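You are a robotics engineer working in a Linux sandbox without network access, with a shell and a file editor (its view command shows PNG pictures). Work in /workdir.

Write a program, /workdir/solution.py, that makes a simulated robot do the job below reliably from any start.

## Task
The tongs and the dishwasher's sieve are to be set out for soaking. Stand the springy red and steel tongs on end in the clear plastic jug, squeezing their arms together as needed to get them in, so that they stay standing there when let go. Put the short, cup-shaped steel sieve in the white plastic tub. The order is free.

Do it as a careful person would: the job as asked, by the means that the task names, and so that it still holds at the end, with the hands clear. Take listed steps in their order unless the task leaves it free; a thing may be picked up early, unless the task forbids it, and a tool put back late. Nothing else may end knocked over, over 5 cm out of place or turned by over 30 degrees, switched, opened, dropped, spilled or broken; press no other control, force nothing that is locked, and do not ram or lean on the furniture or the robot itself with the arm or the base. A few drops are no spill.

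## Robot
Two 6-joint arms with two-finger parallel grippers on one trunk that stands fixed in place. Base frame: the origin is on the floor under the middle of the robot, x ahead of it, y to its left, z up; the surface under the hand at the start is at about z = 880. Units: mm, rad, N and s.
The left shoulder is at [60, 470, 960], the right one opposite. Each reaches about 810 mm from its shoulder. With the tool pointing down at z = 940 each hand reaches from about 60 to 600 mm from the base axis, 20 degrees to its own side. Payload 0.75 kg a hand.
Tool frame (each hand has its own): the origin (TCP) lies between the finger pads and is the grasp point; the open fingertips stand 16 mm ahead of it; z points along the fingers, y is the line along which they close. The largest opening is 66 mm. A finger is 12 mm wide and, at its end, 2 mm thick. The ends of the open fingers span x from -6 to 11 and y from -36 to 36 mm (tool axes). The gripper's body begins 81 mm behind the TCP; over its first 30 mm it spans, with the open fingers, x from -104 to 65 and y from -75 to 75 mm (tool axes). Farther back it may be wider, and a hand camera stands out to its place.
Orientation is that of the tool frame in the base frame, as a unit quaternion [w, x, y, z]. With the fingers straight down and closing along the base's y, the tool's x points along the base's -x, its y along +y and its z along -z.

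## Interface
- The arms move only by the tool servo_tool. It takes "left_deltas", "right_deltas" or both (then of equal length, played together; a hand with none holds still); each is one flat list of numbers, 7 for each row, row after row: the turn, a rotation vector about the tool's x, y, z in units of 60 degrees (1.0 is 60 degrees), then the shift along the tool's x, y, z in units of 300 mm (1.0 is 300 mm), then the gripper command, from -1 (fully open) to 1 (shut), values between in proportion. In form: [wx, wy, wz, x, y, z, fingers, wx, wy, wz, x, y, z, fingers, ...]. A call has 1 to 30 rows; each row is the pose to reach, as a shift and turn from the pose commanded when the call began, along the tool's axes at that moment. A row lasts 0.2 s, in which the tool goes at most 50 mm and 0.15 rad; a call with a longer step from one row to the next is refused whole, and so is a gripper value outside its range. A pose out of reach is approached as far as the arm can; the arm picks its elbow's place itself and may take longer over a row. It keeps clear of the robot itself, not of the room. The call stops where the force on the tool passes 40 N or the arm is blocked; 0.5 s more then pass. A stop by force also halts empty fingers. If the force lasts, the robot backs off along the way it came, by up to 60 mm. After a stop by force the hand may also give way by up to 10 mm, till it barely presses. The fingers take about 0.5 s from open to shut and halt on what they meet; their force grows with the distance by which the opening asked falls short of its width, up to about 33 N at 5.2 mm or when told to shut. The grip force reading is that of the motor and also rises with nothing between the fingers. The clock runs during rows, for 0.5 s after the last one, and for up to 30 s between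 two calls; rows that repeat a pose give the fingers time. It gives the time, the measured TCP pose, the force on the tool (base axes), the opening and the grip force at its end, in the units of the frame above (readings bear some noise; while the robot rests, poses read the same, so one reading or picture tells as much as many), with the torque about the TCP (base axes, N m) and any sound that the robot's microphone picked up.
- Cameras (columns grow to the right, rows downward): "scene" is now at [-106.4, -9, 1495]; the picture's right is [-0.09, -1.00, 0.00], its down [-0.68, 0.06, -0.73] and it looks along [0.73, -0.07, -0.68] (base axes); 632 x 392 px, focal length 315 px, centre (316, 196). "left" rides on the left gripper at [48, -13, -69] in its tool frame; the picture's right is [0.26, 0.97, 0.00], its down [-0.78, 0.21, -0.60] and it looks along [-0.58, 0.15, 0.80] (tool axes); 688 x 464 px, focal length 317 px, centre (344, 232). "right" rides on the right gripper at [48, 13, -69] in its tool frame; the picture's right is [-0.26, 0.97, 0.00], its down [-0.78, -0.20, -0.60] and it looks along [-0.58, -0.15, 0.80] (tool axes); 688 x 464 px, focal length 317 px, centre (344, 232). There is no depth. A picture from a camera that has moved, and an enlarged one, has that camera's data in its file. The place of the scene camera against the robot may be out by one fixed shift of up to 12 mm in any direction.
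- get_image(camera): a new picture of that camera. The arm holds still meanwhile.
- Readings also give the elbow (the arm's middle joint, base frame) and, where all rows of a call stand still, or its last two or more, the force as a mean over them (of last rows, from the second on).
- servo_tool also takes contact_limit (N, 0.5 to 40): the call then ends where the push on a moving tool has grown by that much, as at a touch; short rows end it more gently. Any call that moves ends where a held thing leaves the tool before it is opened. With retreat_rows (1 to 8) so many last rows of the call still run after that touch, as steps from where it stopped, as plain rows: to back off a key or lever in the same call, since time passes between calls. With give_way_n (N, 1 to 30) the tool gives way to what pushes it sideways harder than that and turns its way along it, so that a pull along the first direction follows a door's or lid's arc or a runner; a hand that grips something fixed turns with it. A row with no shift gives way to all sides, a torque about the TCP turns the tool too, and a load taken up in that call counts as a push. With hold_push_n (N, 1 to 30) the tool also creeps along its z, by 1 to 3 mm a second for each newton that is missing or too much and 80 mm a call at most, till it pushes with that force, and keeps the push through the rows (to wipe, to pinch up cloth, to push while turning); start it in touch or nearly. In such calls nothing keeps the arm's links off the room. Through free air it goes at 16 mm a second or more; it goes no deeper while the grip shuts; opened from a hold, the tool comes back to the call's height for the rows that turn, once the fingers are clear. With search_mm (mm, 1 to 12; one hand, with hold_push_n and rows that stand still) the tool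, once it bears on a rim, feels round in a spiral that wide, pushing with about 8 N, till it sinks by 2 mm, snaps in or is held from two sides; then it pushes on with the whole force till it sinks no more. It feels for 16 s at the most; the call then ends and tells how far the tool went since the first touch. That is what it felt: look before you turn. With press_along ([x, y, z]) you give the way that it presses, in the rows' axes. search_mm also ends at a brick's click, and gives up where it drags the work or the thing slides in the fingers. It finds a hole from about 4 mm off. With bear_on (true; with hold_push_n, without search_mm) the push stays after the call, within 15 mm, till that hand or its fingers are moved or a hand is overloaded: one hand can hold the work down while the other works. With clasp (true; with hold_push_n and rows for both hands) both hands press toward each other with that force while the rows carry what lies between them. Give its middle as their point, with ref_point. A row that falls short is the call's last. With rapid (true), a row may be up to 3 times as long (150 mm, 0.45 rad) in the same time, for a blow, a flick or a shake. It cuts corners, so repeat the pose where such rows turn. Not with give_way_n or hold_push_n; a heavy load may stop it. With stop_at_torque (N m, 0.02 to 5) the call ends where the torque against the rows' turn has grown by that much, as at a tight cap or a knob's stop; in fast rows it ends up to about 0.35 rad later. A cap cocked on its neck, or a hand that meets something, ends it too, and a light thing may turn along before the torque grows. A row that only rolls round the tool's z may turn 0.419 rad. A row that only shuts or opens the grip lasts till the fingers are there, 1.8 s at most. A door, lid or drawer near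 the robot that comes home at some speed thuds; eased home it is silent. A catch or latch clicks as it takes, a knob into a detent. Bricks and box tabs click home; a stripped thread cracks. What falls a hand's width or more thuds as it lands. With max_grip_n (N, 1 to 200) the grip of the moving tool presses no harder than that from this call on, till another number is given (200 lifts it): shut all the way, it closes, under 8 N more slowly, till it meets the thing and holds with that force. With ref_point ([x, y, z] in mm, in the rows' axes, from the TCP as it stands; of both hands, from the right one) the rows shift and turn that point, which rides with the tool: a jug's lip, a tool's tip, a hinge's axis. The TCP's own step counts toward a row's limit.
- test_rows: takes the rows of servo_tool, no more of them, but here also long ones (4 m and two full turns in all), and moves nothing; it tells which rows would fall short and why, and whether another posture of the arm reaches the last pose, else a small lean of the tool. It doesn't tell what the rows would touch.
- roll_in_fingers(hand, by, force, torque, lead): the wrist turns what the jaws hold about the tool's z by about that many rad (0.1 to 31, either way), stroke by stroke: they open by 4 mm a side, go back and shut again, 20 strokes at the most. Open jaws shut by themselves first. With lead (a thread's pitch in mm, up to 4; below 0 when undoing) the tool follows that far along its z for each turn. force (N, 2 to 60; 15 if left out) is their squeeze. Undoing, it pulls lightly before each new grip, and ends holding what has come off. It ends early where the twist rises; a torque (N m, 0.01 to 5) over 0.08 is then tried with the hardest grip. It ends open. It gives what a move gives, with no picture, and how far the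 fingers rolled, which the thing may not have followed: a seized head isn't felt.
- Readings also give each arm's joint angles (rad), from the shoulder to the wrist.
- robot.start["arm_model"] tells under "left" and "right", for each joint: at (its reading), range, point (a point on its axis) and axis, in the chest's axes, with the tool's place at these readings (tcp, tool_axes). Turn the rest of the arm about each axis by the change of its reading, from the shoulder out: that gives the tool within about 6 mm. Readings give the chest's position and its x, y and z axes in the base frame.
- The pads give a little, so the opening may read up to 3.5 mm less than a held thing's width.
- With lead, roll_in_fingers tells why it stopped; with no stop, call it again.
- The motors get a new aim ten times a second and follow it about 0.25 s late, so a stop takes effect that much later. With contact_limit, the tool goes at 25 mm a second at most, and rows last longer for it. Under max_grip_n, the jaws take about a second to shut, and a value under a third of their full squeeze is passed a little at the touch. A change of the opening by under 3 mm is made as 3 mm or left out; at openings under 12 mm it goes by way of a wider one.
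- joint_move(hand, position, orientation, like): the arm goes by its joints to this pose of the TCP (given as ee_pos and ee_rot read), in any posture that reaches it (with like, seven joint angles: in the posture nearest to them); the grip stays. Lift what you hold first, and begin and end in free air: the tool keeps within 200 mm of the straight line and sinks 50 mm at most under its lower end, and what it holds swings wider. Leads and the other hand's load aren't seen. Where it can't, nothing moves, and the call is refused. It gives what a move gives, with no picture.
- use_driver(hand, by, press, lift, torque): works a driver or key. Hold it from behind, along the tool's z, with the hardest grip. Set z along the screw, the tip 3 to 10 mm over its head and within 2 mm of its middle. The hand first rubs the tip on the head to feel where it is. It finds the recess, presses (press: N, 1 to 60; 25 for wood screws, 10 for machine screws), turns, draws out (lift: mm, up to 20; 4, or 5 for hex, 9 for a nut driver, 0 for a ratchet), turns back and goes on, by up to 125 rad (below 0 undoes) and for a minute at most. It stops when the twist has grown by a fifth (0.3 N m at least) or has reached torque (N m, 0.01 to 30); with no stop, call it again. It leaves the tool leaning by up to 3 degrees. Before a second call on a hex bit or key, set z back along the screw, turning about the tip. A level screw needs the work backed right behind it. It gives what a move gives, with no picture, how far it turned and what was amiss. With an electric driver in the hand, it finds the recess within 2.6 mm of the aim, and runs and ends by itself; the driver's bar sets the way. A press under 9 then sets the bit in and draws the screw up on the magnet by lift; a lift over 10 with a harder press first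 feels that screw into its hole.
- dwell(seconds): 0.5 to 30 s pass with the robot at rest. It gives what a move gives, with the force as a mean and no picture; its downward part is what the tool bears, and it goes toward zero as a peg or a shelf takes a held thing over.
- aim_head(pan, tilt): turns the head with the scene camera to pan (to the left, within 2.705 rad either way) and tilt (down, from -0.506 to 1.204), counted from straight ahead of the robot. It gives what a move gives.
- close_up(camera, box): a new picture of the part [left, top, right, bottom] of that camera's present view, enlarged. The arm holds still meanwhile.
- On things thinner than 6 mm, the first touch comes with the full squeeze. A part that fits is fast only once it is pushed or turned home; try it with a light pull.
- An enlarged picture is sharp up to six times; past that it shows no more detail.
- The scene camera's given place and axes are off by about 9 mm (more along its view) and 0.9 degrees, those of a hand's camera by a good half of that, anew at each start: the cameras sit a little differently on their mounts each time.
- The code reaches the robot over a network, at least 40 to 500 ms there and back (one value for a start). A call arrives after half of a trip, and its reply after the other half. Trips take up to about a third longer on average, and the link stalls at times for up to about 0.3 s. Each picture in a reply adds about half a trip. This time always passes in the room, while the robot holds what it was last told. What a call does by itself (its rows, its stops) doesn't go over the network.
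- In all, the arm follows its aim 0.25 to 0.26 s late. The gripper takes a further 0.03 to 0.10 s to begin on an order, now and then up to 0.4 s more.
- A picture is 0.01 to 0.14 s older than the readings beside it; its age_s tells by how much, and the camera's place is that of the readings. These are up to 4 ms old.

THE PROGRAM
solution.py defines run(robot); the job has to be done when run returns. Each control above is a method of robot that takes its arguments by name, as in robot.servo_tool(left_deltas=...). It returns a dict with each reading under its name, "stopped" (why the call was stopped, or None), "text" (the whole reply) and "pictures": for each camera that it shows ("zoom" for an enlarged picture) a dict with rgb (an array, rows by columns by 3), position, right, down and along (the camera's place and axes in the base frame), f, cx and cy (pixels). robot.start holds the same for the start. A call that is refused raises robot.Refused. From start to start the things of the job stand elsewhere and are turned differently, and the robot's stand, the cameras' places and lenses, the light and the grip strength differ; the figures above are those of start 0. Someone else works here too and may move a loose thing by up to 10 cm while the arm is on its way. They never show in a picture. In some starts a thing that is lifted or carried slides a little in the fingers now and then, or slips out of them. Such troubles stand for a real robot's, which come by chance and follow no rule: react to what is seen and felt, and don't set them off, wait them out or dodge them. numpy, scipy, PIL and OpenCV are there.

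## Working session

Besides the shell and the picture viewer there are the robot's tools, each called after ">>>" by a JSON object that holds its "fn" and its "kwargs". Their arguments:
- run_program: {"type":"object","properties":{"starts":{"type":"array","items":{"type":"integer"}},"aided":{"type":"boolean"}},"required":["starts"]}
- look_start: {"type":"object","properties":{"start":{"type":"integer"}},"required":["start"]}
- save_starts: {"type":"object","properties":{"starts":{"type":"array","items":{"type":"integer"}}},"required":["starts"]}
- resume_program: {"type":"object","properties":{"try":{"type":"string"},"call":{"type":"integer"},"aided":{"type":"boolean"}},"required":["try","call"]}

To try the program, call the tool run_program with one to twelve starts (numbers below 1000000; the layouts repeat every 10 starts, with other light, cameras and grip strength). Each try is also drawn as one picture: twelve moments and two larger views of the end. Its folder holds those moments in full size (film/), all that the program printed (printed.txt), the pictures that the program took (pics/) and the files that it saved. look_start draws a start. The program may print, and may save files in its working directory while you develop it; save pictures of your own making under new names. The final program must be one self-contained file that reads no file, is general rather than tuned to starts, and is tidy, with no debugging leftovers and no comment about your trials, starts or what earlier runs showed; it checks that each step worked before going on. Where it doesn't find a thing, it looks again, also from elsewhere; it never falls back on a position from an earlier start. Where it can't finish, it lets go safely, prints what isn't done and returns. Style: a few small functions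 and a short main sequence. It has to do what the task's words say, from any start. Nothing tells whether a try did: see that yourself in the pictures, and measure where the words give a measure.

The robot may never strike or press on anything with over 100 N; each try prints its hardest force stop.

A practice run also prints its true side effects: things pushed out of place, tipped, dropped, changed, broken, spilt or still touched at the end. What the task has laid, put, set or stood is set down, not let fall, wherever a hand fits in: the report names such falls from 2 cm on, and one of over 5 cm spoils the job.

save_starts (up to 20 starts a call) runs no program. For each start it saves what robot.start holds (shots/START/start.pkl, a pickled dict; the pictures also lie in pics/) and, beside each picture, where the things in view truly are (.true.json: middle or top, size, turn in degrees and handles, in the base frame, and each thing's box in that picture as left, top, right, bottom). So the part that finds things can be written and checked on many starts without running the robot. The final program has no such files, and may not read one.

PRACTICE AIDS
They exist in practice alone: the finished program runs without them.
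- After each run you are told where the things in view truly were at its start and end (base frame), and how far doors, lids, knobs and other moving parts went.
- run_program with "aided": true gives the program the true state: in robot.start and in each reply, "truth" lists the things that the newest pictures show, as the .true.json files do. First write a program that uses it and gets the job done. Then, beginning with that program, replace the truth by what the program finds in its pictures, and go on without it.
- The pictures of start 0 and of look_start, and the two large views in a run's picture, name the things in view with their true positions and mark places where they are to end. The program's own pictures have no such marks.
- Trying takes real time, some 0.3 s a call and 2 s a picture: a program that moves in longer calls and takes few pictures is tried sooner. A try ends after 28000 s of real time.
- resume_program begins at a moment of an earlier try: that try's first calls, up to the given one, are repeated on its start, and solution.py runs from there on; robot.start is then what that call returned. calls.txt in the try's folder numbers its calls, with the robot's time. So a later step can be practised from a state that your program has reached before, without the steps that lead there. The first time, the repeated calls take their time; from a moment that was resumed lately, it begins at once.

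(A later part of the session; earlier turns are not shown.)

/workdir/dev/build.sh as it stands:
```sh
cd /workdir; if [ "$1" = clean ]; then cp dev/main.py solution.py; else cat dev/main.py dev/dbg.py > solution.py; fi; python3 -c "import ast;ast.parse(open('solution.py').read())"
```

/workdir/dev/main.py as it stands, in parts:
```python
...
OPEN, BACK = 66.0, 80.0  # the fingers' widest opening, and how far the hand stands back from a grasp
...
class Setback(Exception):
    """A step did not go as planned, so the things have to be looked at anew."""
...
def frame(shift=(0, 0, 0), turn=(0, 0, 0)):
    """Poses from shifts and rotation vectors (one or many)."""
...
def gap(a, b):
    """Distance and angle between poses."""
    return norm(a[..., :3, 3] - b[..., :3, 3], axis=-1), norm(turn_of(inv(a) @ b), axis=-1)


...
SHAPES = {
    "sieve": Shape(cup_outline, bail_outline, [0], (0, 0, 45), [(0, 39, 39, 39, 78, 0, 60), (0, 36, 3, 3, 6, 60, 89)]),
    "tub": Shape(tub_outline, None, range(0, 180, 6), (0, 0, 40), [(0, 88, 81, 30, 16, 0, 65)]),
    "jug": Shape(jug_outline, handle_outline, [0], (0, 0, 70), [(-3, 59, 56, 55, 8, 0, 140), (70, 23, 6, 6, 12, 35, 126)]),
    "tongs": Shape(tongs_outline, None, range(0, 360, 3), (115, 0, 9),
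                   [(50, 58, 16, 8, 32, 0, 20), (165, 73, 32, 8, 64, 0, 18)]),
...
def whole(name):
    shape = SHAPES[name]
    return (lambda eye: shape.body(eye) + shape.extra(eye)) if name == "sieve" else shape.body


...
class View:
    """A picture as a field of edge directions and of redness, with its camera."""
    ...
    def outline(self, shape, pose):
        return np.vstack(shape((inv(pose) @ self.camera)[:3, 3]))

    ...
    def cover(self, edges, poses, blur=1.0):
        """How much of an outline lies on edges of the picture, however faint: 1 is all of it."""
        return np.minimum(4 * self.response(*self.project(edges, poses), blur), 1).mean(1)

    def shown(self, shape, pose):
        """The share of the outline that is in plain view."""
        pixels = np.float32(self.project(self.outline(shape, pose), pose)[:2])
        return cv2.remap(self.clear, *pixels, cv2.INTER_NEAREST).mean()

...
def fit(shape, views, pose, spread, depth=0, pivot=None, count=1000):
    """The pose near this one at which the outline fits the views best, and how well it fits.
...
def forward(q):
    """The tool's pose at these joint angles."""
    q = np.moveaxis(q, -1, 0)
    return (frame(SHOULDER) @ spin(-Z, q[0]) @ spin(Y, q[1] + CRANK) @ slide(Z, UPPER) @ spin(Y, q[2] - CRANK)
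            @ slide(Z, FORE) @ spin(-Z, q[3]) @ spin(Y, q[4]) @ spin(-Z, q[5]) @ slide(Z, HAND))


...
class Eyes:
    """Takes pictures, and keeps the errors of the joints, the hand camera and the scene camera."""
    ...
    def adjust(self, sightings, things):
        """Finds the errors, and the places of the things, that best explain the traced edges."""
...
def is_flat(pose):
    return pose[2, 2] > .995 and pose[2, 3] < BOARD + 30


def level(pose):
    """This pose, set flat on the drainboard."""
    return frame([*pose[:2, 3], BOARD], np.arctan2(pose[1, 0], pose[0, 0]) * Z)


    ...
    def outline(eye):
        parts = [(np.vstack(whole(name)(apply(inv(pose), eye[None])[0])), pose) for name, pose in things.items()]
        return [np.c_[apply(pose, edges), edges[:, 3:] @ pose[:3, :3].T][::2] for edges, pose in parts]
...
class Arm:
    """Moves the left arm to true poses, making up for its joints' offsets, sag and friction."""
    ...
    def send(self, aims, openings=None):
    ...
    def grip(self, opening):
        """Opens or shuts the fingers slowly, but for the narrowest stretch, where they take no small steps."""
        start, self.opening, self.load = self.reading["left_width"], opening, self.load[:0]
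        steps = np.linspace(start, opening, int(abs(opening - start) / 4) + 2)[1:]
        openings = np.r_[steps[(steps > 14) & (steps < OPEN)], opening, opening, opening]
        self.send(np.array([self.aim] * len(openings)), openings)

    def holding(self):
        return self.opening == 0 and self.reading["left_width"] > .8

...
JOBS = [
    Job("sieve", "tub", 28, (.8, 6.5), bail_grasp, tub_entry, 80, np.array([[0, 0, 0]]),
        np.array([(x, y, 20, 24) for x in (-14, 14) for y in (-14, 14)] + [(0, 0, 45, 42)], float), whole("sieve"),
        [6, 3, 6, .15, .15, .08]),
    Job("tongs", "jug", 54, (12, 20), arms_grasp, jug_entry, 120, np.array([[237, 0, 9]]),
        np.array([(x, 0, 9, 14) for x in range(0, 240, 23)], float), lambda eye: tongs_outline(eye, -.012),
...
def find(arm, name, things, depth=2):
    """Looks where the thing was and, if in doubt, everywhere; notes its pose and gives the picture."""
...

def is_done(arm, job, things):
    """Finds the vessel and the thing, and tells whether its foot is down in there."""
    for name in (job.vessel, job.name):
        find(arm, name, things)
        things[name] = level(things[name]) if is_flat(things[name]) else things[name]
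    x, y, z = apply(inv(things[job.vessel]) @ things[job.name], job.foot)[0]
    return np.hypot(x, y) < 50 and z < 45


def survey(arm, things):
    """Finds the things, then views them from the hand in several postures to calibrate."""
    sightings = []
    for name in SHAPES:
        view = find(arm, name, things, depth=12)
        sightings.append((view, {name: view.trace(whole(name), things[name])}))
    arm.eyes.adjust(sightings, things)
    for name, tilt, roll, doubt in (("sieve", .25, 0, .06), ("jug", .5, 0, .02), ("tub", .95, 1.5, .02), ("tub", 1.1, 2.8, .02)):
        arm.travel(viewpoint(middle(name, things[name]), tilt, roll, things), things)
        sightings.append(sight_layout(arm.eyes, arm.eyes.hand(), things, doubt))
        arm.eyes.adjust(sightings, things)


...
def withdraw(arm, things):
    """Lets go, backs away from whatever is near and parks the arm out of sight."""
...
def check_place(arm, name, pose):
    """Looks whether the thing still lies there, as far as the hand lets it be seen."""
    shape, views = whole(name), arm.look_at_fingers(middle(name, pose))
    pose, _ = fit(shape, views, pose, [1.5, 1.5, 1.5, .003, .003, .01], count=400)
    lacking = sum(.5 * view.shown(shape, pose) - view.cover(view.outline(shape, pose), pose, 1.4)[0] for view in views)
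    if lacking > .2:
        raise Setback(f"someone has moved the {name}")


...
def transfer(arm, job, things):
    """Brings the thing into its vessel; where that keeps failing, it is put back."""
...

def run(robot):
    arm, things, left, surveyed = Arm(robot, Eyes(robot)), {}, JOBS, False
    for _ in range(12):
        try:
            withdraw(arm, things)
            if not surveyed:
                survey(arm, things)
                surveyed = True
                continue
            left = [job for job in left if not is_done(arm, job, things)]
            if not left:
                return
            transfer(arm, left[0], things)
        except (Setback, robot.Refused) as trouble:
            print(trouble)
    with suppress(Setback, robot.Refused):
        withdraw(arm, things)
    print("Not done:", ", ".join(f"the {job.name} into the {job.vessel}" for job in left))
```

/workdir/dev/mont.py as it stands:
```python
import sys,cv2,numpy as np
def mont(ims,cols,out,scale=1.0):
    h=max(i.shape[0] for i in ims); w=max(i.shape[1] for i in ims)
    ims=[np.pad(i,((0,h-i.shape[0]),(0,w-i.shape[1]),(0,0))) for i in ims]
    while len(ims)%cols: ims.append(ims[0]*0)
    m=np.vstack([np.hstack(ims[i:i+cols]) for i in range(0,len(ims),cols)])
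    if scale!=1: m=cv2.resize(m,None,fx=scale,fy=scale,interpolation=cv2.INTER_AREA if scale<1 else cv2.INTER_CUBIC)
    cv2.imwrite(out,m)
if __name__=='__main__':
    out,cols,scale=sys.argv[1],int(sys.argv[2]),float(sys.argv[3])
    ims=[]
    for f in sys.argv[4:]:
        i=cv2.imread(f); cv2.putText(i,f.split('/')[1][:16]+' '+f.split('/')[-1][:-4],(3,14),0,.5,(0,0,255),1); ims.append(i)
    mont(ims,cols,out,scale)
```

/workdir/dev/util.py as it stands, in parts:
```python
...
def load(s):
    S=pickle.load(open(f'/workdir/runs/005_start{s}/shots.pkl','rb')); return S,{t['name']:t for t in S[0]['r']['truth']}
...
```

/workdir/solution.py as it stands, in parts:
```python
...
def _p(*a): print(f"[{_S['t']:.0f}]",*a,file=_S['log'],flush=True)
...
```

View /workdir/dev/a.png

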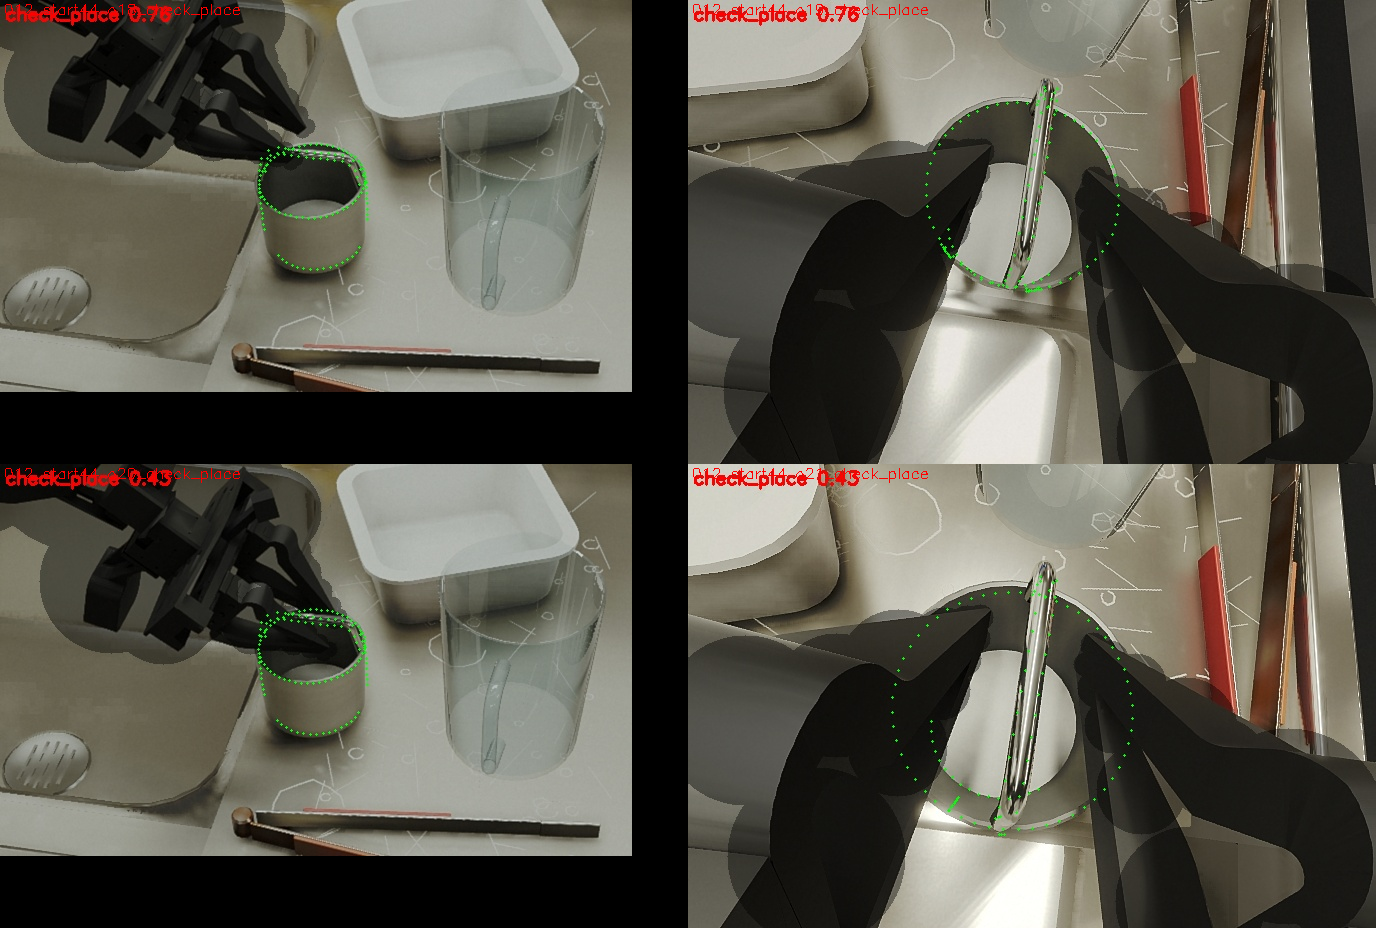

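```bash
cd /workdir/dev; cat util.py | head -40; cat > t_pl.py <<'E'
import sys,glob,pickle,numpy as np
from main import *
def mk(v):
    V=View(v['pic']); V.camera=v['camera']; V.clear=v['clear'].astype(np.float32); V.field*=V.clear[...,None]; return V
def lack(shape,views,pose,sep,sp):
    if sep:
        ps=[fit(shape,[v],pose,sp,count=400)[0] for v in views]
    else: ps=[fit(shape,views,pose,sp,count=400)[0]]*2
    return sum(.5*v.shown(shape,p)-v.cover(v.outline(shape,p),p,1.4)[0] for v,p in zip(views,ps))
R={}
for d in sorted(glob.glob('../runs/012_start*')):
    vs=[v for v in pickle.load(open(d+'/views.pkl','rb')) if v['tag'].startswith('check_place')]
    for i,(a,b) in enumerate(zip(vs[::2],vs[1::2])):
        name='sieve' if i<2 else 'tongs'
        if d.endswith('48') and i==2: continue
        views=[mk(a),mk(b)]
        for sh in (0,12,25,50):
            ang=np.random.rand()*6.28
            p=frame([sh*np.cos(ang),sh*np.sin(ang),0])@a['pose']
            for sep in (0,1):
                R.setdefault((name,sh,sep),[]).append(lack(whole(name),views,p,sep,[1.5,1.5,1.5,.003,.003,.01]))
for k,v in sorted(R.items()): print(k,np.round(np.percentile(v,[0,10,50,90,100]),2))
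E
time python3 t_pl.py
```

```text
import pickle,cv2,numpy as np
from mont import mont
from scipy.spatial.transform import Rotation
np.set_printoptions(precision=1,suppress=True,linewidth=200)
def Rz(a): c,s=np.cos(a),np.sin(a); return np.array([[c,-s,0],[s,c,0],[0,0,1.]])
FULL={'tongs':'serving tongs','jug':'dosing jug','sieve':'tank sieve','tub':'food tub'}
def truth(name,T):
    if isinstance(T,list): T={t['name']:t for t in T}
    t=T[FULL[name]]; y=np.radians(t['yaw']); c=np.array(t['centre'],float)
    if name=='jug': c[:2]-=19*np.array([np.cos(y),np.sin(y)])
    if name=='tongs': c=c+Rz(y)@[-114.5,13.5,0]
    c[2]=t['foot_top_z'][0]+(name=='tongs')
    M=np.eye(4); M[:3,:3]=Rz(y); M[:3,3]=c; return M
def load(s):
    S=pickle.load(open(f'/workdir/runs/005_start{s}/shots.pkl','rb')); return S,{t['name']:t for t in S[0]['r']['truth']}
def draw(view,items,k=1.0):
    im=cv2.resize(view.rgb[...,::-1].copy(),None,fx=k,fy=k,interpolation=cv2.INTER_CUBIC)
    for edges,T,col in items:
        X=(np.linalg.inv(view.camera)@T@np.c_[edges[:,:3],np.ones(len(edges))].T)[:3]
        for x,y,z in X.T:
            if z>1: cv2.circle(im,(int((view.centre[0]+view.f*x/z)*k),int((view.centre[1]+view.f*y/z)*k)),1,col,-1)
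    return im
def rv(T): return np.degrees(Rotation.from_matrix(T[:3,:3]).as_rotvec())
MOUNT=np.eye(4); MOUNT[:3]=[[0.256,-0.776,-0.577,47.76],[0.967,0.205,0.153,-12.66],[0,-0.597,0.802,-68.2]]
('sieve', 0, 0) [-0.66 -0.59 -0.49 -0.21  0.14]
('sieve', 0, 1) [-0.67 -0.6  -0.49 -0.2  -0.  ]
('sieve', 12, 0) [0.07 0.08 0.19 0.48 0.56]
('sieve', 12, 1) [-0.11 -0.08  0.16  0.41  0.45]
('sieve', 25, 0) [0.32 0.35 0.69 0.9  1.  ]
('sieve', 25, 1) [0.31 0.34 0.64 0.86 0.97]
('sieve', 50, 0) [0.35 0.44 0.66 1.24 1.41]
('sieve', 50, 1) [0.35 0.42 0.61 1.18 1.37]
('tongs', 0, 0) [-0.79 -0.76 -0.72 -0.59 -0.5 ]
('tongs', 0, 1) [-0.8  -0.79 -0.75 -0.69 -0.64]
('tongs', 12, 0) [-0.63 -0.51 -0.44 -0.35  0.46]
('tongs', 12, 1) [-0.75 -0.63 -0.48 -0.07  0.18]
('tongs', 25, 0) [-0.32 -0.22  0.4   0.8   0.92]
('tongs', 25, 1) [-0.34 -0.21  0.12  0.76  0.89]
('tongs', 50, 0) [-0.1   0.42  0.58  0.81  1.24]
('tongs', 50, 1) [-0.17  0.3   0.58  0.8   1.14]
real	0m27.916s
user	0m53.941s
sys	0m0.501s
```

```bash
cd /workdir/dev; cat > t_pl.py <<'E'
import sys,glob,pickle,numpy as np
from main import *
def mk(v):
    V=View(v['pic']); V.camera=v['camera']; V.clear=v['clear'].astype(np.float32); V.field*=V.clear[...,None]; return V
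def lack(shape,views,pose):
    p,q=fit(shape,views,pose,[1.5,1.5,1.5,.003,.003,.01],count=400)
    l=sum(.5*v.shown(shape,p)-v.cover(v.outline(shape,p),p,1.4)[0] for v in views)
    w,qw=fit(shape,views,pose,[20,20,1.5,.003,.003,.05])
    return l,qw-q,gap(w,pose)[0]
R={}
for d in sorted(glob.glob('../runs/012_start*')):
    vs=[v for v in pickle.load(open(d+'/views.pkl','rb')) if v['tag'].startswith('check_place')]
    for i,(a,b) in enumerate(zip(vs[::2],vs[1::2])):
        name='sieve' if i<2 else 'tongs'
        if d.endswith('48') and i==2: continue
        views=[mk(a),mk(b)]
        for sh in (0,12,25,40):
            for ang in ((0,np.pi,np.random.rand()*6.28) if sh and name=='tongs' else [np.random.rand()*6.28]):
                p=a['pose']@frame([sh*np.cos(ang),sh*np.sin(ang),0])
                R.setdefault((name,sh,ang in (0,np.pi)),[]).append(lack(whole(name),views,p))
for k,v in sorted(R.items()):
    v=np.array(v); print(k,'lack',np.round(np.percentile(v[:,0],[0,50,100]),2),'gain',np.round(np.percentile(v[:,1],[0,10,50,100]),2),'gap',np.round(np.percentile(v[:,2],[0,10,50,100])),'caught',np.mean((v[:,0]>.25)|((v[:,1]>.05)&(v[:,2]>8))).round(2))
E
time python3 t_pl.py
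```

```text
('sieve', 0, False) lack [-0.66 -0.5   0.1 ] gain [-0.02 -0.    0.    0.01] gap [0. 0. 0. 1.] caught 0.0
('sieve', 12, False) lack [-0.04  0.26  0.55] gain [0.26 0.29 0.45 0.6 ] gap [11. 12. 12. 13.] caught 1.0
('sieve', 25, False) lack [0.03 0.57 1.02] gain [0.23 0.42 0.71 0.89] gap [24. 25. 25. 25.] caught 1.0
('sieve', 40, False) lack [0.21 0.61 1.17] gain [0.35 0.45 0.75 1.  ] gap [37. 39. 40. 40.] caught 1.0
('tongs', 0, False) lack [-0.79 -0.72 -0.5 ] gain [-0.02 -0.    0.    0.11] gap [0. 0. 0. 5.] caught 0.0
('tongs', 12, False) lack [-0.63 -0.45  0.46] gain [0.08 0.12 0.16 0.65] gap [ 8. 12. 12. 15.] caught 1.0
('tongs', 12, True) lack [-0.61 -0.48 -0.31] gain [0.08 0.1  0.14 0.19] gap [ 8. 12. 12. 17.] caught 0.98
('tongs', 25, False) lack [-0.33  0.5   0.94] gain [0.23 0.3  0.69 0.87] gap [20. 25. 25. 28.] caught 1.0
('tongs', 25, True) lack [-0.4  -0.26  0.14] gain [0.16 0.19 0.26 0.42] gap [20. 25. 25. 30.] caught 1.0
('tongs', 40, False) lack [-0.22  0.54  1.01] gain [0.28 0.55 0.72 0.94] gap [38. 40. 40. 43.] caught 1.0
('tongs', 40, True) lack [-0.32 -0.05  0.45] gain [0.21 0.26 0.38 0.61] gap [35. 40. 40. 45.] caught 1.0
real	1m13.676s
user	2m12.175s
sys	0m2.078s
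```

```bash
cd /workdir/dev; cp main.py main_012.py; python3 - <<'E'
s=open('main.py').read()
def rep(a,b):
    global s
    assert s.count(a)==1,a
    s=s.replace(a,b)
rep('''        start, self.opening, self.load = self.reading["left_width"], opening, self.load[:0]
        steps = np.linspace(start, opening, int(abs(opening - start) / 4) + 2)[1:]
        openings = np.r_[steps[(steps > 14) & (steps < OPEN)], opening, opening, opening]
        self.send(np.array([self.aim] * len(openings)), openings)
''','''        start, aim, self.opening, self.load = self.reading["left_width"], self.aim, opening, self.load[:0]
        steps = np.linspace(start, opening, int(abs(opening - start) / 4) + 2)[1:]
        openings = np.r_[steps[(steps > 14) & (steps < OPEN)], opening]
        with suppress(Setback):  # the robot may take a springy thing that gives way for a lost one
            self.send(np.array([aim] * len(openings)), openings)
        self.send(np.array([aim] * 3))
''')
rep('''    pose, _ = fit(shape, views, pose, [1.5, 1.5, 1.5, .003, .003, .01], count=400)
    lacking = sum(.5 * view.shown(shape, pose) - view.cover(view.outline(shape, pose), pose, 1.4)[0] for view in views)
    if lacking > .2:
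        raise Setback(f"someone has moved the {name}")
''','''    seen, _ = fit(shape, views, pose, [20, 20, 1.5, .003, .003, .05])
    lacking = sum(.5 * view.shown(shape, seen) - view.cover(view.outline(shape, seen), seen, 1.4)[0] for view in views)
    if gap(seen, pose)[0] > 8 or lacking > .25:
        raise Setback(f"the {name}: no longer seen at the same place")
''')
rep('''def is_done(arm, job, things):
    """Finds the vessel and the thing, and tells whether its foot is down in there."""
    for name in (job.vessel, job.name):
        find(arm, name, things)
        things[name] = level(things[name]) if is_flat(things[name]) else things[name]
    x, y, z''','''def is_done(arm, job, things):
    """Finds the vessel and the thing, and tells whether its foot is down in there."""
    for name in (job.vessel, job.name):
        find(arm, name, things)
        things[name] = level(things[name]) if is_flat(things[name]) else things[name]
    x, y, z''')
rep('''        arm.eyes.adjust(sightings, things)


# ----''','''        arm.eyes.adjust(sightings, things)
    return True


# ----''')
s=s[:s.index('def run(robot):')]+'''def work(arm, things, job):
    """Tells whether the job is seen to be done; if not, looks what is in the way and has a go at it."""
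    if is_done(arm, job, things):
        return True
    for name in SHAPES:
        if name not in (job.name, job.vessel):
            with suppress(Setback):
                find(arm, name, things)
    transfer(arm, job, things)


def persist(tries, step, arm, things, *details):
    """Repeats a step, each time from the parked arm, until it reports success."""
    for _ in range(tries):
        try:
            withdraw(arm, things)
            if step(arm, things, *details):
                return True
        except (Setback, arm.robot.Refused) as trouble:
            print(trouble)
    return False


def run(robot):
    arm, things = Arm(robot, Eyes(robot)), {}
    ready = persist(3, survey, arm, things)
    for job in JOBS:
        if not (ready and persist(8, work, arm, things, job)):
            print(f"Not done: the {job.name} into the {job.vessel}")
    with suppress(Setback, robot.Refused):
        withdraw(arm, things)
'''
open('main.py','w').write(s)
E
cd ..; sh dev/build.sh clean; wc -l solution.py
```

```text
881 solution.py
```

>>> {"fn": "run_program", "kwargs": {"starts": [100,101,102,103,104,105,106,107,108,109]}}

```text
start 100: the program ran to its end; ended at 249 s after 140 calls; force stops 0; side effects: none; picture: runs/013_start100/film.png
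truly, at the start (base frame, mm): serving tongs middle [336.0, 150.0, 877.0], turned -90.0 degrees; dosing jug middle [654.0, 56.0, 938.0], turned -144.0 degrees; tank sieve middle [441.0, 100.0, 912.0], turned 70.0 degrees; food tub middle [719.0, 227.0, 900.0], turned 177.0 degrees; tongs' arm middle [370.0, 150.0, 876.0], turned to -0.0 degrees (shut 0.0, open 15.0); fork drawer middle [396.0, -557.0, 737.0], slid to 0.0 (shut 0.0, open 368.0)
truly, at the end (base frame, mm): serving tongs middle [664.0, 95.0, 988.0], turned -55.0 degrees; dosing jug middle [655.0, 55.0, 938.0], turned -144.0 degrees; tank sieve middle [710.0, 230.0, 916.0], turned 115.0 degrees; food tub middle [719.0, 227.0, 900.0], turned 177.0 degrees; fork drawer middle [396.0, -557.0, 737.0], slid to 0.0 (shut 0.0, open 368.0)
truly, parts that move: tongs' arm turns from 0 (shut) to 15 (open) degrees: -0 at the start, -0 to 15 on the way, 1.5 at the end; fork drawer slides from 0 (shut) to 368 (open) mm: 0 at the start, 0 to 0 on the way, 0 at the end; spray gun turns from -35 (shut) to 35 (open) degrees: 0 at the start, 0 to 0 on the way, 0 at the end; spray gun trigger turns from 0 (shut) to 7 (open) degrees: -0 at the start, -0 to -0 on the way, -0 at the end; spout valve turns from 0 (shut) to 90 (open) degrees: 90 at the start, 90 to 90 on the way, 90 at the end; hot tap head turns from 0 (shut) to 90 (open) degrees: 0 at the start, 0 to 0 on the way, 0 at the end; cold tap head turns from 0 (shut) to 90 (open) degrees: 0 at the start, 0 to 0 on the way, 0 at the end

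start 101: the program ran to its end; ended at 221 s after 131 calls; force stops 0; side effects: none; picture: runs/013_start101/film.png
truly, at the start (base frame, mm): serving tongs middle [377.0, 37.0, 877.0], turned -95.0 degrees; dosing jug middle [543.0, -50.0, 938.0], turned -176.0 degrees; tank sieve middle [500.0, 91.0, 912.0], turned -107.0 degrees; food tub middle [704.0, 128.0, 900.0], turned 8.0 degrees; tongs' arm middle [411.0, 35.0, 876.0], turned to -0.0 degrees (shut 0.0, open 15.0)
truly, at the end (base frame, mm): serving tongs middle [560.0, -16.0, 989.0], turned -63.0 degrees; dosing jug middle [543.0, -51.0, 938.0], turned -175.0 degrees; tank sieve middle [708.0, 128.0, 916.0], turned -60.0 degrees; food tub middle [704.0, 128.0, 900.0], turned 8.0 degrees; spray gun trigger middle [745.0, 427.0, 1181.0], turned to -0.0 degrees (shut 0.0, open 7.0); spray gun middle [745.0, 397.0, 1162.0], turned to 0.0 degrees (shut -35.0, open 35.0); swivel spout middle [746.0, 480.0, 1167.0], turned to 0.0 degrees (shut -50.0, open 4.0)
truly, parts that move: tongs' arm turns from 0 (shut) to 15 (open) degrees: -0 at the start, -0 to 15 on the way, -0 at the end; spray gun turns from -35 (shut) to 35 (open) degrees: 0 at the start, 0 to 0 on the way, 0 at the end; swivel spout turns from -50 (shut) to 4 (open) degrees: 0 at the start, 0 to 0 on the way, 0 at the end; spray hose turns from -40 (shut) to 40 (open) degrees: 0 at the start, 0 to 0 on the way, 0 at the end; cold tap head turns from 0 (shut) to 90 (open) degrees: 0 at the start, 0 to 0 on the way, 0 at the end; spray gun trigger turns from 0 (shut) to 7 (open) degrees: -0 at the start, -0 to -0 on the way, -0 at the end
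the tongs: no longer seen at the same place

start 102: the program ran to its end; ended at 194 s after 114 calls; force stops 0; side effects: none; picture: runs/013_start102/film.png
truly, at the start (base frame, mm): serving tongs middle [339.0, 171.0, 877.0], turned -91.0 degrees; dosing jug middle [503.0, 65.0, 938.0], turned 65.0 degrees; tank sieve middle [513.0, 223.0, 912.0], turned -2.0 degrees; food tub middle [713.0, 181.0, 900.0], turned -1.0 degrees; tongs' arm middle [373.0, 171.0, 876.0], turned to -0.0 degrees (shut 0.0, open 15.0); fork drawer middle [396.0, -557.0, 737.0], slid to 0.0 (shut 0.0, open 368.0)
truly, at the end (base frame, mm): serving tongs middle [478.0, 71.0, 988.0], turned -28.0 degrees; dosing jug middle [504.0, 65.0, 938.0], turned 64.0 degrees; tank sieve middle [707.0, 180.0, 916.0], turned -21.0 degrees; food tub middle [713.0, 181.0, 900.0], turned -1.0 degrees; spray gun middle [745.0, 497.0, 1162.0], turned to 0.0 degrees (shut -35.0, open 35.0); fork drawer middle [396.0, -557.0, 737.0], slid to 0.0 (shut 0.0, open 368.0); spray gun trigger middle [745.0, 527.0, 1181.0], turned to -0.0 degrees (shut 0.0, open 7.0); tongs' arm middle [463.0, 43.0, 989.0], turned to 1.2 degrees (shut 0.0, open 15.0)
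truly, parts that move: tongs' arm turns from 0 (shut) to 15 (open) degrees: -0 at the start, -0 to 15 on the way, 1.2 at the end; fork drawer slides from 0 (shut) to 368 (open) mm: 0 at the start, 0 to 0 on the way, 0 at the end; spray gun turns from -35 (shut) to 35 (open) degrees: 0 at the start, 0 to 0 on the way, 0 at the end; swivel spout turns from -50 (shut) to 4 (open) degrees: 0 at the start, 0 to 0 on the way, 0 at the end; cold tap head turns from 0 (shut) to 90 (open) degrees: 0 at the start, 0 to 0 on the way, 0 at the end; spout valve turns from 0 (shut) to 90 (open) degrees: 90 at the start, 90 to 90 on the way, 90 at the end; spray hose turns from -40 (shut) to 40 (open) degrees: 0 at the start, 0 to 0 on the way, 0 at the end; spray gun trigger turns from 0 (shut) to 7 (open) degrees: -0 at the start, -0 to -0 on the way, -0 at the end

start 103: the program ran to its end; ended at 225 s after 122 calls; force stops 0; side effects: none; picture: runs/013_start103/film.png
truly, at the start (base frame, mm): serving tongs middle [336.0, 50.0, 877.0], turned -90.0 degrees; dosing jug middle [592.0, -48.0, 938.0], turned 12.0 degrees; tank sieve middle [431.0, 55.0, 912.0], turned -88.0 degrees; food tub middle [705.0, 110.0, 900.0], turned -2.0 degrees; tongs' arm middle [370.0, 50.0, 876.0], turned to -0.0 degrees (shut 0.0, open 15.0)
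truly, at the end (base frame, mm): serving tongs middle [573.0, -22.0, 989.0], turned -69.0 degrees; dosing jug middle [592.0, -48.0, 938.0], turned 12.0 degrees; tank sieve middle [705.0, 114.0, 916.0], turned -65.0 degrees; food tub middle [705.0, 110.0, 900.0], turned -2.0 degrees; spray gun trigger middle [745.0, 427.0, 1181.0], turned to -0.0 degrees (shut 0.0, open 7.0); spray gun middle [745.0, 397.0, 1162.0], turned to 0.0 degrees (shut -35.0, open 35.0); swivel spout middle [746.0, 480.0, 1167.0], turned to 0.0 degrees (shut -50.0, open 4.0)
truly, parts that move: tongs' arm turns from 0 (shut) to 15 (open) degrees: -0 at the start, -0 to 15 on the way, 0.5 at the end; spray gun trigger turns from 0 (shut) to 7 (open) degrees: -0 at the start, -0 to -0 on the way, -0 at the end; spray gun turns from -35 (shut) to 35 (open) degrees: 0 at the start, 0 to 0 on the way, 0 at the end; swivel spout turns from -50 (shut) to 4 (open) degrees: 0 at the start, 0 to 0 on the way, 0 at the end; cold tap head turns from 0 (shut) to 90 (open) degrees: 0 at the start, 0 to 0 on the way, 0 at the end; spout valve turns from 0 (shut) to 90 (open) degrees: 90 at the start, 90 to 90 on the way, 90 at the end; spray hose turns from -40 (shut) to 40 (open) degrees: 0 at the start, 0 to 0 on the way, 0 at the end

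start 104: the program ran to its end; ended at 203 s after 125 calls; force stops 0; side effects: none; picture: runs/013_start104/film.png
truly, at the start (base frame, mm): serving tongs middle [336.0, 100.0, 877.0], turned -90.0 degrees; dosing jug middle [451.0, 48.0, 938.0], turned 174.0 degrees; tank sieve middle [477.0, 196.0, 912.0], turned -89.0 degrees; food tub middle [648.0, 115.0, 900.0], turned 114.0 degrees; tongs' arm middle [370.0, 100.0, 876.0], turned to -0.0 degrees (shut 0.0, open 15.0)
truly, at the end (base frame, mm): serving tongs middle [460.0, 74.0, 990.0], turned -46.0 degrees; dosing jug middle [451.0, 48.0, 938.0], turned 174.0 degrees; tank sieve middle [645.0, 114.0, 916.0], turned -65.0 degrees; food tub middle [648.0, 115.0, 900.0], turned 114.0 degrees; tongs' arm middle [436.0, 51.0, 990.0], turned to 0.1 degrees (shut 0.0, open 15.0); spray gun middle [745.0, 447.0, 1162.0], turned to 0.0 degrees (shut -35.0, open 35.0); spray gun trigger middle [745.0, 477.0, 1181.0], turned to -0.0 degrees (shut 0.0, open 7.0); swivel spout middle [746.0, 530.0, 1167.0], turned to 0.0 degrees (shut -50.0, open 4.0)
truly, parts that move: tongs' arm turns from 0 (shut) to 15 (open) degrees: -0 at the start, -0 to 15 on the way, 0.1 at the end; spray gun turns from -35 (shut) to 35 (open) degrees: 0 at the start, 0 to 0 on the way, 0 at the end; spray gun trigger turns from 0 (shut) to 7 (open) degrees: -0 at the start, -0 to -0 on the way, -0 at the end; swivel spout turns from -50 (shut) to 4 (open) degrees: 0 at the start, 0 to 0 on the way, 0 at the end; cold tap head turns from 0 (shut) to 90 (open) degrees: 0 at the start, 0 to 0 on the way, 0 at the end; spout valve turns from 0 (shut) to 90 (open) degrees: 90 at the start, 90 to 90 on the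 way, 90 at the end

start 105: the program ran to its end; ended at 235 s after 114 calls; force stops 0; side effects: none; picture: runs/013_start105/film.png
truly, at the start (base frame, mm): serving tongs middle [336.0, 150.0, 877.0], turned -90.0 degrees; dosing jug middle [462.0, 79.0, 938.0], turned 94.0 degrees; tank sieve middle [512.0, 243.0, 912.0], turned -32.0 degrees; food tub middle [713.0, 138.0, 900.0], turned 78.0 degrees; tongs' arm middle [370.0, 150.0, 876.0], turned to -0.0 degrees (shut 0.0, open 15.0); fork drawer middle [396.0, -557.0, 737.0], slid to 0.0 (shut 0.0, open 368.0)
truly, at the end (base frame, mm): serving tongs middle [447.0, 82.0, 988.0], turned -34.0 degrees; dosing jug middle [463.0, 78.0, 938.0], turned 94.0 degrees; tank sieve middle [710.0, 139.0, 916.0], turned -26.0 degrees; food tub middle [713.0, 138.0, 900.0], turned 78.0 degrees; tongs' arm middle [429.0, 56.0, 989.0], turned to 0.8 degrees (shut 0.0, open 15.0); fork drawer middle [396.0, -557.0, 737.0], slid to 0.0 (shut 0.0, open 368.0); spray gun middle [745.0, 497.0, 1162.0], turned to 0.0 degrees (shut -35.0, open 35.0); spray gun trigger middle [745.0, 527.0, 1181.0], turned to -0.0 degrees (shut 0.0, open 7.0)
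truly, parts that move: tongs' arm turns from 0 (shut) to 15 (open) degrees: -0 at the start, -0 to 15 on the way, 0.8 at the end; fork drawer slides from 0 (shut) to 368 (open) mm: 0 at the start, 0 to 0 on the way, 0 at the end; spray gun turns from -35 (shut) to 35 (open) degrees: 0 at the start, 0 to 0 on the way, 0 at the end; swivel spout turns from -50 (shut) to 4 (open) degrees: 0 at the start, 0 to 0 on the way, 0 at the end; cold tap head turns from 0 (shut) to 90 (open) degrees: 0 at the start, 0 to 0 on the way, 0 at the end; spray gun trigger turns from 0 (shut) to 7 (open) degrees: -0 at the start, -0 to -0 on the way, -0 at the end

start 106: the program ran to its end; ended at 213 s after 127 calls; force stops 0; side effects: none; picture: runs/013_start106/film.png
truly, at the start (base frame, mm): serving tongs middle [336.0, 50.0, 877.0], turned -90.0 degrees; dosing jug middle [560.0, -54.0, 938.0], turned -90.0 degrees; tank sieve middle [427.0, 21.0, 912.0], turned 53.0 degrees; food tub middle [667.0, 119.0, 900.0], turned -13.0 degrees; swivel spout middle [746.0, 480.0, 1167.0], turned to 0.0 degrees (shut -50.0, open 4.0); spray gun trigger middle [745.0, 427.0, 1181.0], turned to -0.0 degrees (shut 0.0, open 7.0)
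truly, at the end (base frame, mm): serving tongs middle [560.0, -2.0, 988.0], turned -69.0 degrees; dosing jug middle [560.0, -54.0, 938.0], turned -90.0 degrees; tank sieve middle [668.0, 119.0, 916.0], turned 106.0 degrees; food tub middle [667.0, 119.0, 900.0], turned -13.0 degrees; spray gun trigger middle [745.0, 427.0, 1181.0], turned to -0.0 degrees (shut 0.0, open 7.0); spray gun middle [745.0, 397.0, 1162.0], turned to 0.0 degrees (shut -35.0, open 35.0); swivel spout middle [746.0, 480.0, 1167.0], turned to 0.0 degrees (shut -50.0, open 4.0)
truly, parts that move: swivel spout turns from -50 (shut) to 4 (open) degrees: 0 at the start, 0 to 0 on the way, 0 at the end; spray gun trigger turns from 0 (shut) to 7 (open) degrees: -0 at the start, -0 to -0 on the way, -0 at the end; spray gun turns from -35 (shut) to 35 (open) degrees: 0 at the start, 0 to 0 on the way, 0 at the end; tongs' arm turns from 0 (shut) to 15 (open) degrees: -0 at the start, -0 to 15 on the way, 0.2 at the end; cold tap head turns from 0 (shut) to 90 (open) degrees: 0 at the start, 0 to 0 on the way, 0 at the end; spout valve turns from 0 (shut) to 90 (open) degrees: 90 at the start, 90 to 90 on the way, 90 at the end; hot tap head turns from 0 (shut) to 90 (open) degrees: 0 at the start, 0 to 0 on the way, 0 at the end; spray hose turns from -40 (shut) to 40 (open) degrees: 0 at the start, 0 to 0 on the way, 0 at the end
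the hand camera does not find the sieve where expected

start 107: the program ran to its end; ended at 205 s after 127 calls; force stops 0; side effects: none; picture: runs/013_start107/film.png
truly, at the start (base frame, mm): serving tongs middle [404.0, 198.0, 877.0], turned -92.0 degrees; dosing jug middle [539.0, 58.0, 938.0], turned 170.0 degrees; tank sieve middle [511.0, 215.0, 912.0], turned 64.0 degrees; food tub middle [719.0, 186.0, 900.0], turned 178.0 degrees; tongs' arm middle [438.0, 198.0, 876.0], turned to -0.0 degrees (shut 0.0, open 15.0); fork drawer middle [396.0, -557.0, 737.0], slid to 0.0 (shut 0.0, open 368.0)
truly, at the end (base frame, mm): serving tongs middle [558.0, 85.0, 989.0], turned -61.0 degrees; dosing jug middle [539.0, 58.0, 938.0], turned 170.0 degrees; tank sieve middle [715.0, 185.0, 916.0], turned 115.0 degrees; food tub middle [719.0, 186.0, 900.0], turned 178.0 degrees; fork drawer middle [396.0, -557.0, 737.0], slid to 0.0 (shut 0.0, open 368.0); spray gun middle [745.0, 497.0, 1162.0], turned to 0.0 degrees (shut -35.0, open 35.0)
truly, parts that move: tongs' arm turns from 0 (shut) to 15 (open) degrees: -0 at the start, -0 to 15 on the way, 0.2 at the end; fork drawer slides from 0 (shut) to 368 (open) mm: 0 at the start, 0 to 0 on the way, 0 at the end; spray gun turns from -35 (shut) to 35 (open) degrees: 0 at the start, 0 to 0 on the way, 0 at the end; cold tap head turns from 0 (shut) to 90 (open) degrees: 0 at the start, 0 to 0 on the way, 0 at the end; spray hose turns from -40 (shut) to 40 (open) degrees: 0 at the start, 0 to 0 on the way, 0 at the end
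the hand camera does not find the sieve where expected

start 108: the program ran to its end; ended at 251 s after 157 calls; force stops 0; side effects: none; picture: runs/013_start108/film.png
truly, at the start (base frame, mm): serving tongs middle [336.0, 50.0, 877.0], turned -90.0 degrees; dosing jug middle [650.0, -43.0, 938.0], turned 32.0 degrees; tank sieve middle [448.0, 42.0, 912.0], turned 177.0 degrees; food tub middle [719.0, 134.0, 900.0], turned 0.0 degrees; tongs' arm middle [370.0, 50.0, 876.0], turned to -0.0 degrees (shut 0.0, open 15.0)
truly, at the end (base frame, mm): serving tongs middle [620.0, -23.0, 989.0], turned -43.0 degrees; dosing jug middle [650.0, -42.0, 938.0], turned 31.0 degrees; tank sieve middle [705.0, 141.0, 916.0], turned 180.0 degrees; food tub middle [719.0, 134.0, 900.0], turned 0.0 degrees; spray gun trigger middle [745.0, 427.0, 1181.0], turned to -0.0 degrees (shut 0.0, open 7.0); spray gun middle [745.0, 397.0, 1162.0], turned to 0.0 degrees (shut -35.0, open 35.0)
truly, parts that move: tongs' arm turns from 0 (shut) to 15 (open) degrees: -0 at the start, -0 to 15 on the way, 0 at the end; spray gun trigger turns from 0 (shut) to 7 (open) degrees: -0 at the start, -0 to -0 on the way, -0 at the end; spray gun turns from -35 (shut) to 35 (open) degrees: 0 at the start, 0 to 0 on the way, 0 at the end; swivel spout turns from -50 (shut) to 4 (open) degrees: 0 at the start, 0 to 0 on the way, 0 at the end; cold tap head turns from 0 (shut) to 90 (open) degrees: 0 at the start, 0 to 0 on the way, 0 at the end
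the tongs: no longer seen at the same place

start 109: the program ran to its end; ended at 197 s after 119 calls; force stops 0; side effects: none; picture: runs/013_start109/film.png
truly, at the start (base frame, mm): serving tongs middle [336.0, 150.0, 877.0], turned -90.0 degrees; dosing jug middle [522.0, 51.0, 938.0], turned -100.0 degrees; tank sieve middle [419.0, 207.0, 912.0], turned 92.0 degrees; food tub middle [730.0, 173.0, 900.0], turned -87.0 degrees; tongs' arm middle [370.0, 150.0, 876.0], turned to -0.0 degrees (shut 0.0, open 15.0); fork drawer middle [396.0, -557.0, 737.0], slid to 0.0 (shut 0.0, open 368.0)
truly, at the end (base frame, mm): serving tongs middle [504.0, 89.0, 987.0], turned -30.0 degrees; dosing jug middle [522.0, 51.0, 938.0], turned -100.0 degrees; tank sieve middle [721.0, 175.0, 916.0], turned 147.0 degrees; food tub middle [730.0, 173.0, 900.0], turned -87.0 degrees; fork drawer middle [396.0, -557.0, 737.0], slid to 0.0 (shut 0.0, open 368.0); tongs' arm middle [492.0, 66.0, 988.0], turned to 3.8 degrees (shut 0.0, open 15.0)
truly, parts that move: tongs' arm turns from 0 (shut) to 15 (open) degrees: -0 at the start, -0 to 15 on the way, 3.8 at the end; fork drawer slides from 0 (shut) to 368 (open) mm: 0 at the start, 0 to 0 on the way, 0 at the end; cold tap head turns from 0 (shut) to 90 (open) degrees: 0 at the start, 0 to 0 on the way, 0 at the end; hot tap head turns from 0 (shut) to 90 (open) degrees: 0 at the start, 0 to 0 on the way, 0 at the end; spray hose turns from -40 (shut) to 40 (open) degrees: 0 at the start, 0 to 0 on the way, 0 at the end
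```

```bash
cd /workdir; cp solution.py dev/good_013.py; ls runs/013_start100 runs/013_start100/film; python3 -c "
from PIL import Image
print(Image.open('runs/013_start100/film.png').size)"
```

```text
runs/013_start100:
calls.txt
film
film.png
pics
printed.txt
solution.py

runs/013_start100/film:
00_0s.png
01_12s.png
02_39s.png
03_53s.png
04_70s.png
05_89s.png
06_111s.png
07_132s.png
08_158s.png
09_183s.png
10_219s.png
11_249s.png
(1280, 1000)
```

View /workdir/runs/013_start109/film.png

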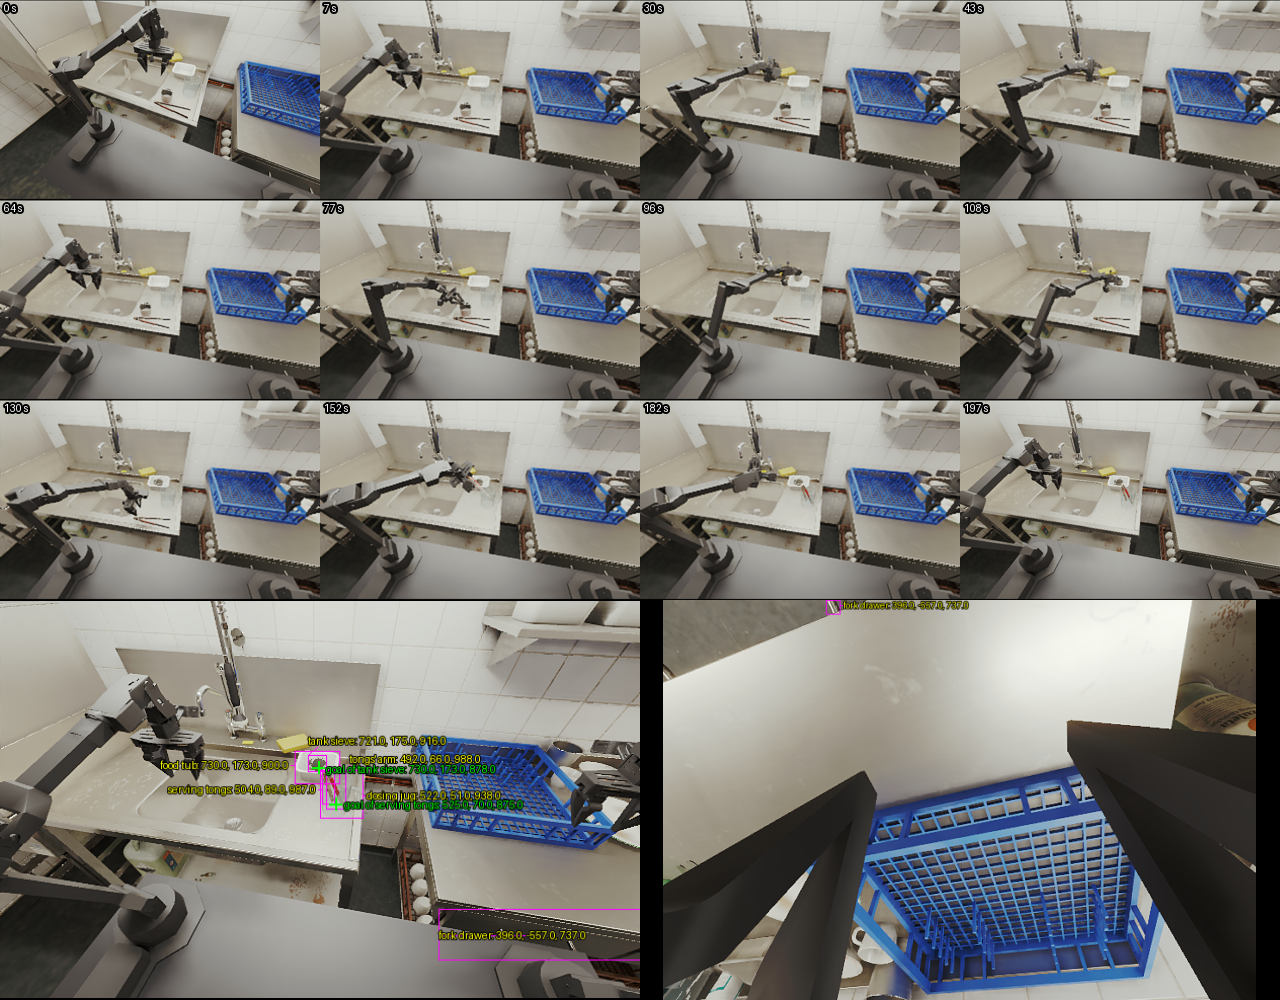

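```bash
cd /workdir/dev; cat > drop.py <<'E'

# ======== DROP TEST ========
_r=np.random.default_rng(); _D={}
_snd2=Arm.send
def _sd(s,aims,openings=None):
    if openings is None and s.holding() and _sys._getframe(1).f_code.co_name=='follow':
        k='tongs' if s.reading['left_width']>9 else 'sieve'
        if k not in _D and _r.random()<(.6 if k=='sieve' else .45):
            _D[k]=1; i=_r.integers(len(aims)//3,max(len(aims)-2,len(aims)//3+1))
            openings=np.zeros(len(aims)); openings[i:i+4]=16 if k=='sieve' else 45
            _p('DROP',k,'at',forward(aims[i])[:3,3])
            _snd2(s,aims,openings); openings=None; aims=np.array([aims[-1]]*5)
    _snd2(s,aims,openings)
Arm.send=_sd
E
cd ..; sh dev/build.sh; cat dev/drop.py >> solution.py; tail -5 dev/main.py
```

```text
    for job in JOBS:
        if not (ready and persist(8, work, arm, things, job)):
            print(f"Not done: the {job.name} into the {job.vessel}")
    with suppress(Setback, robot.Refused):
        withdraw(arm, things)
```

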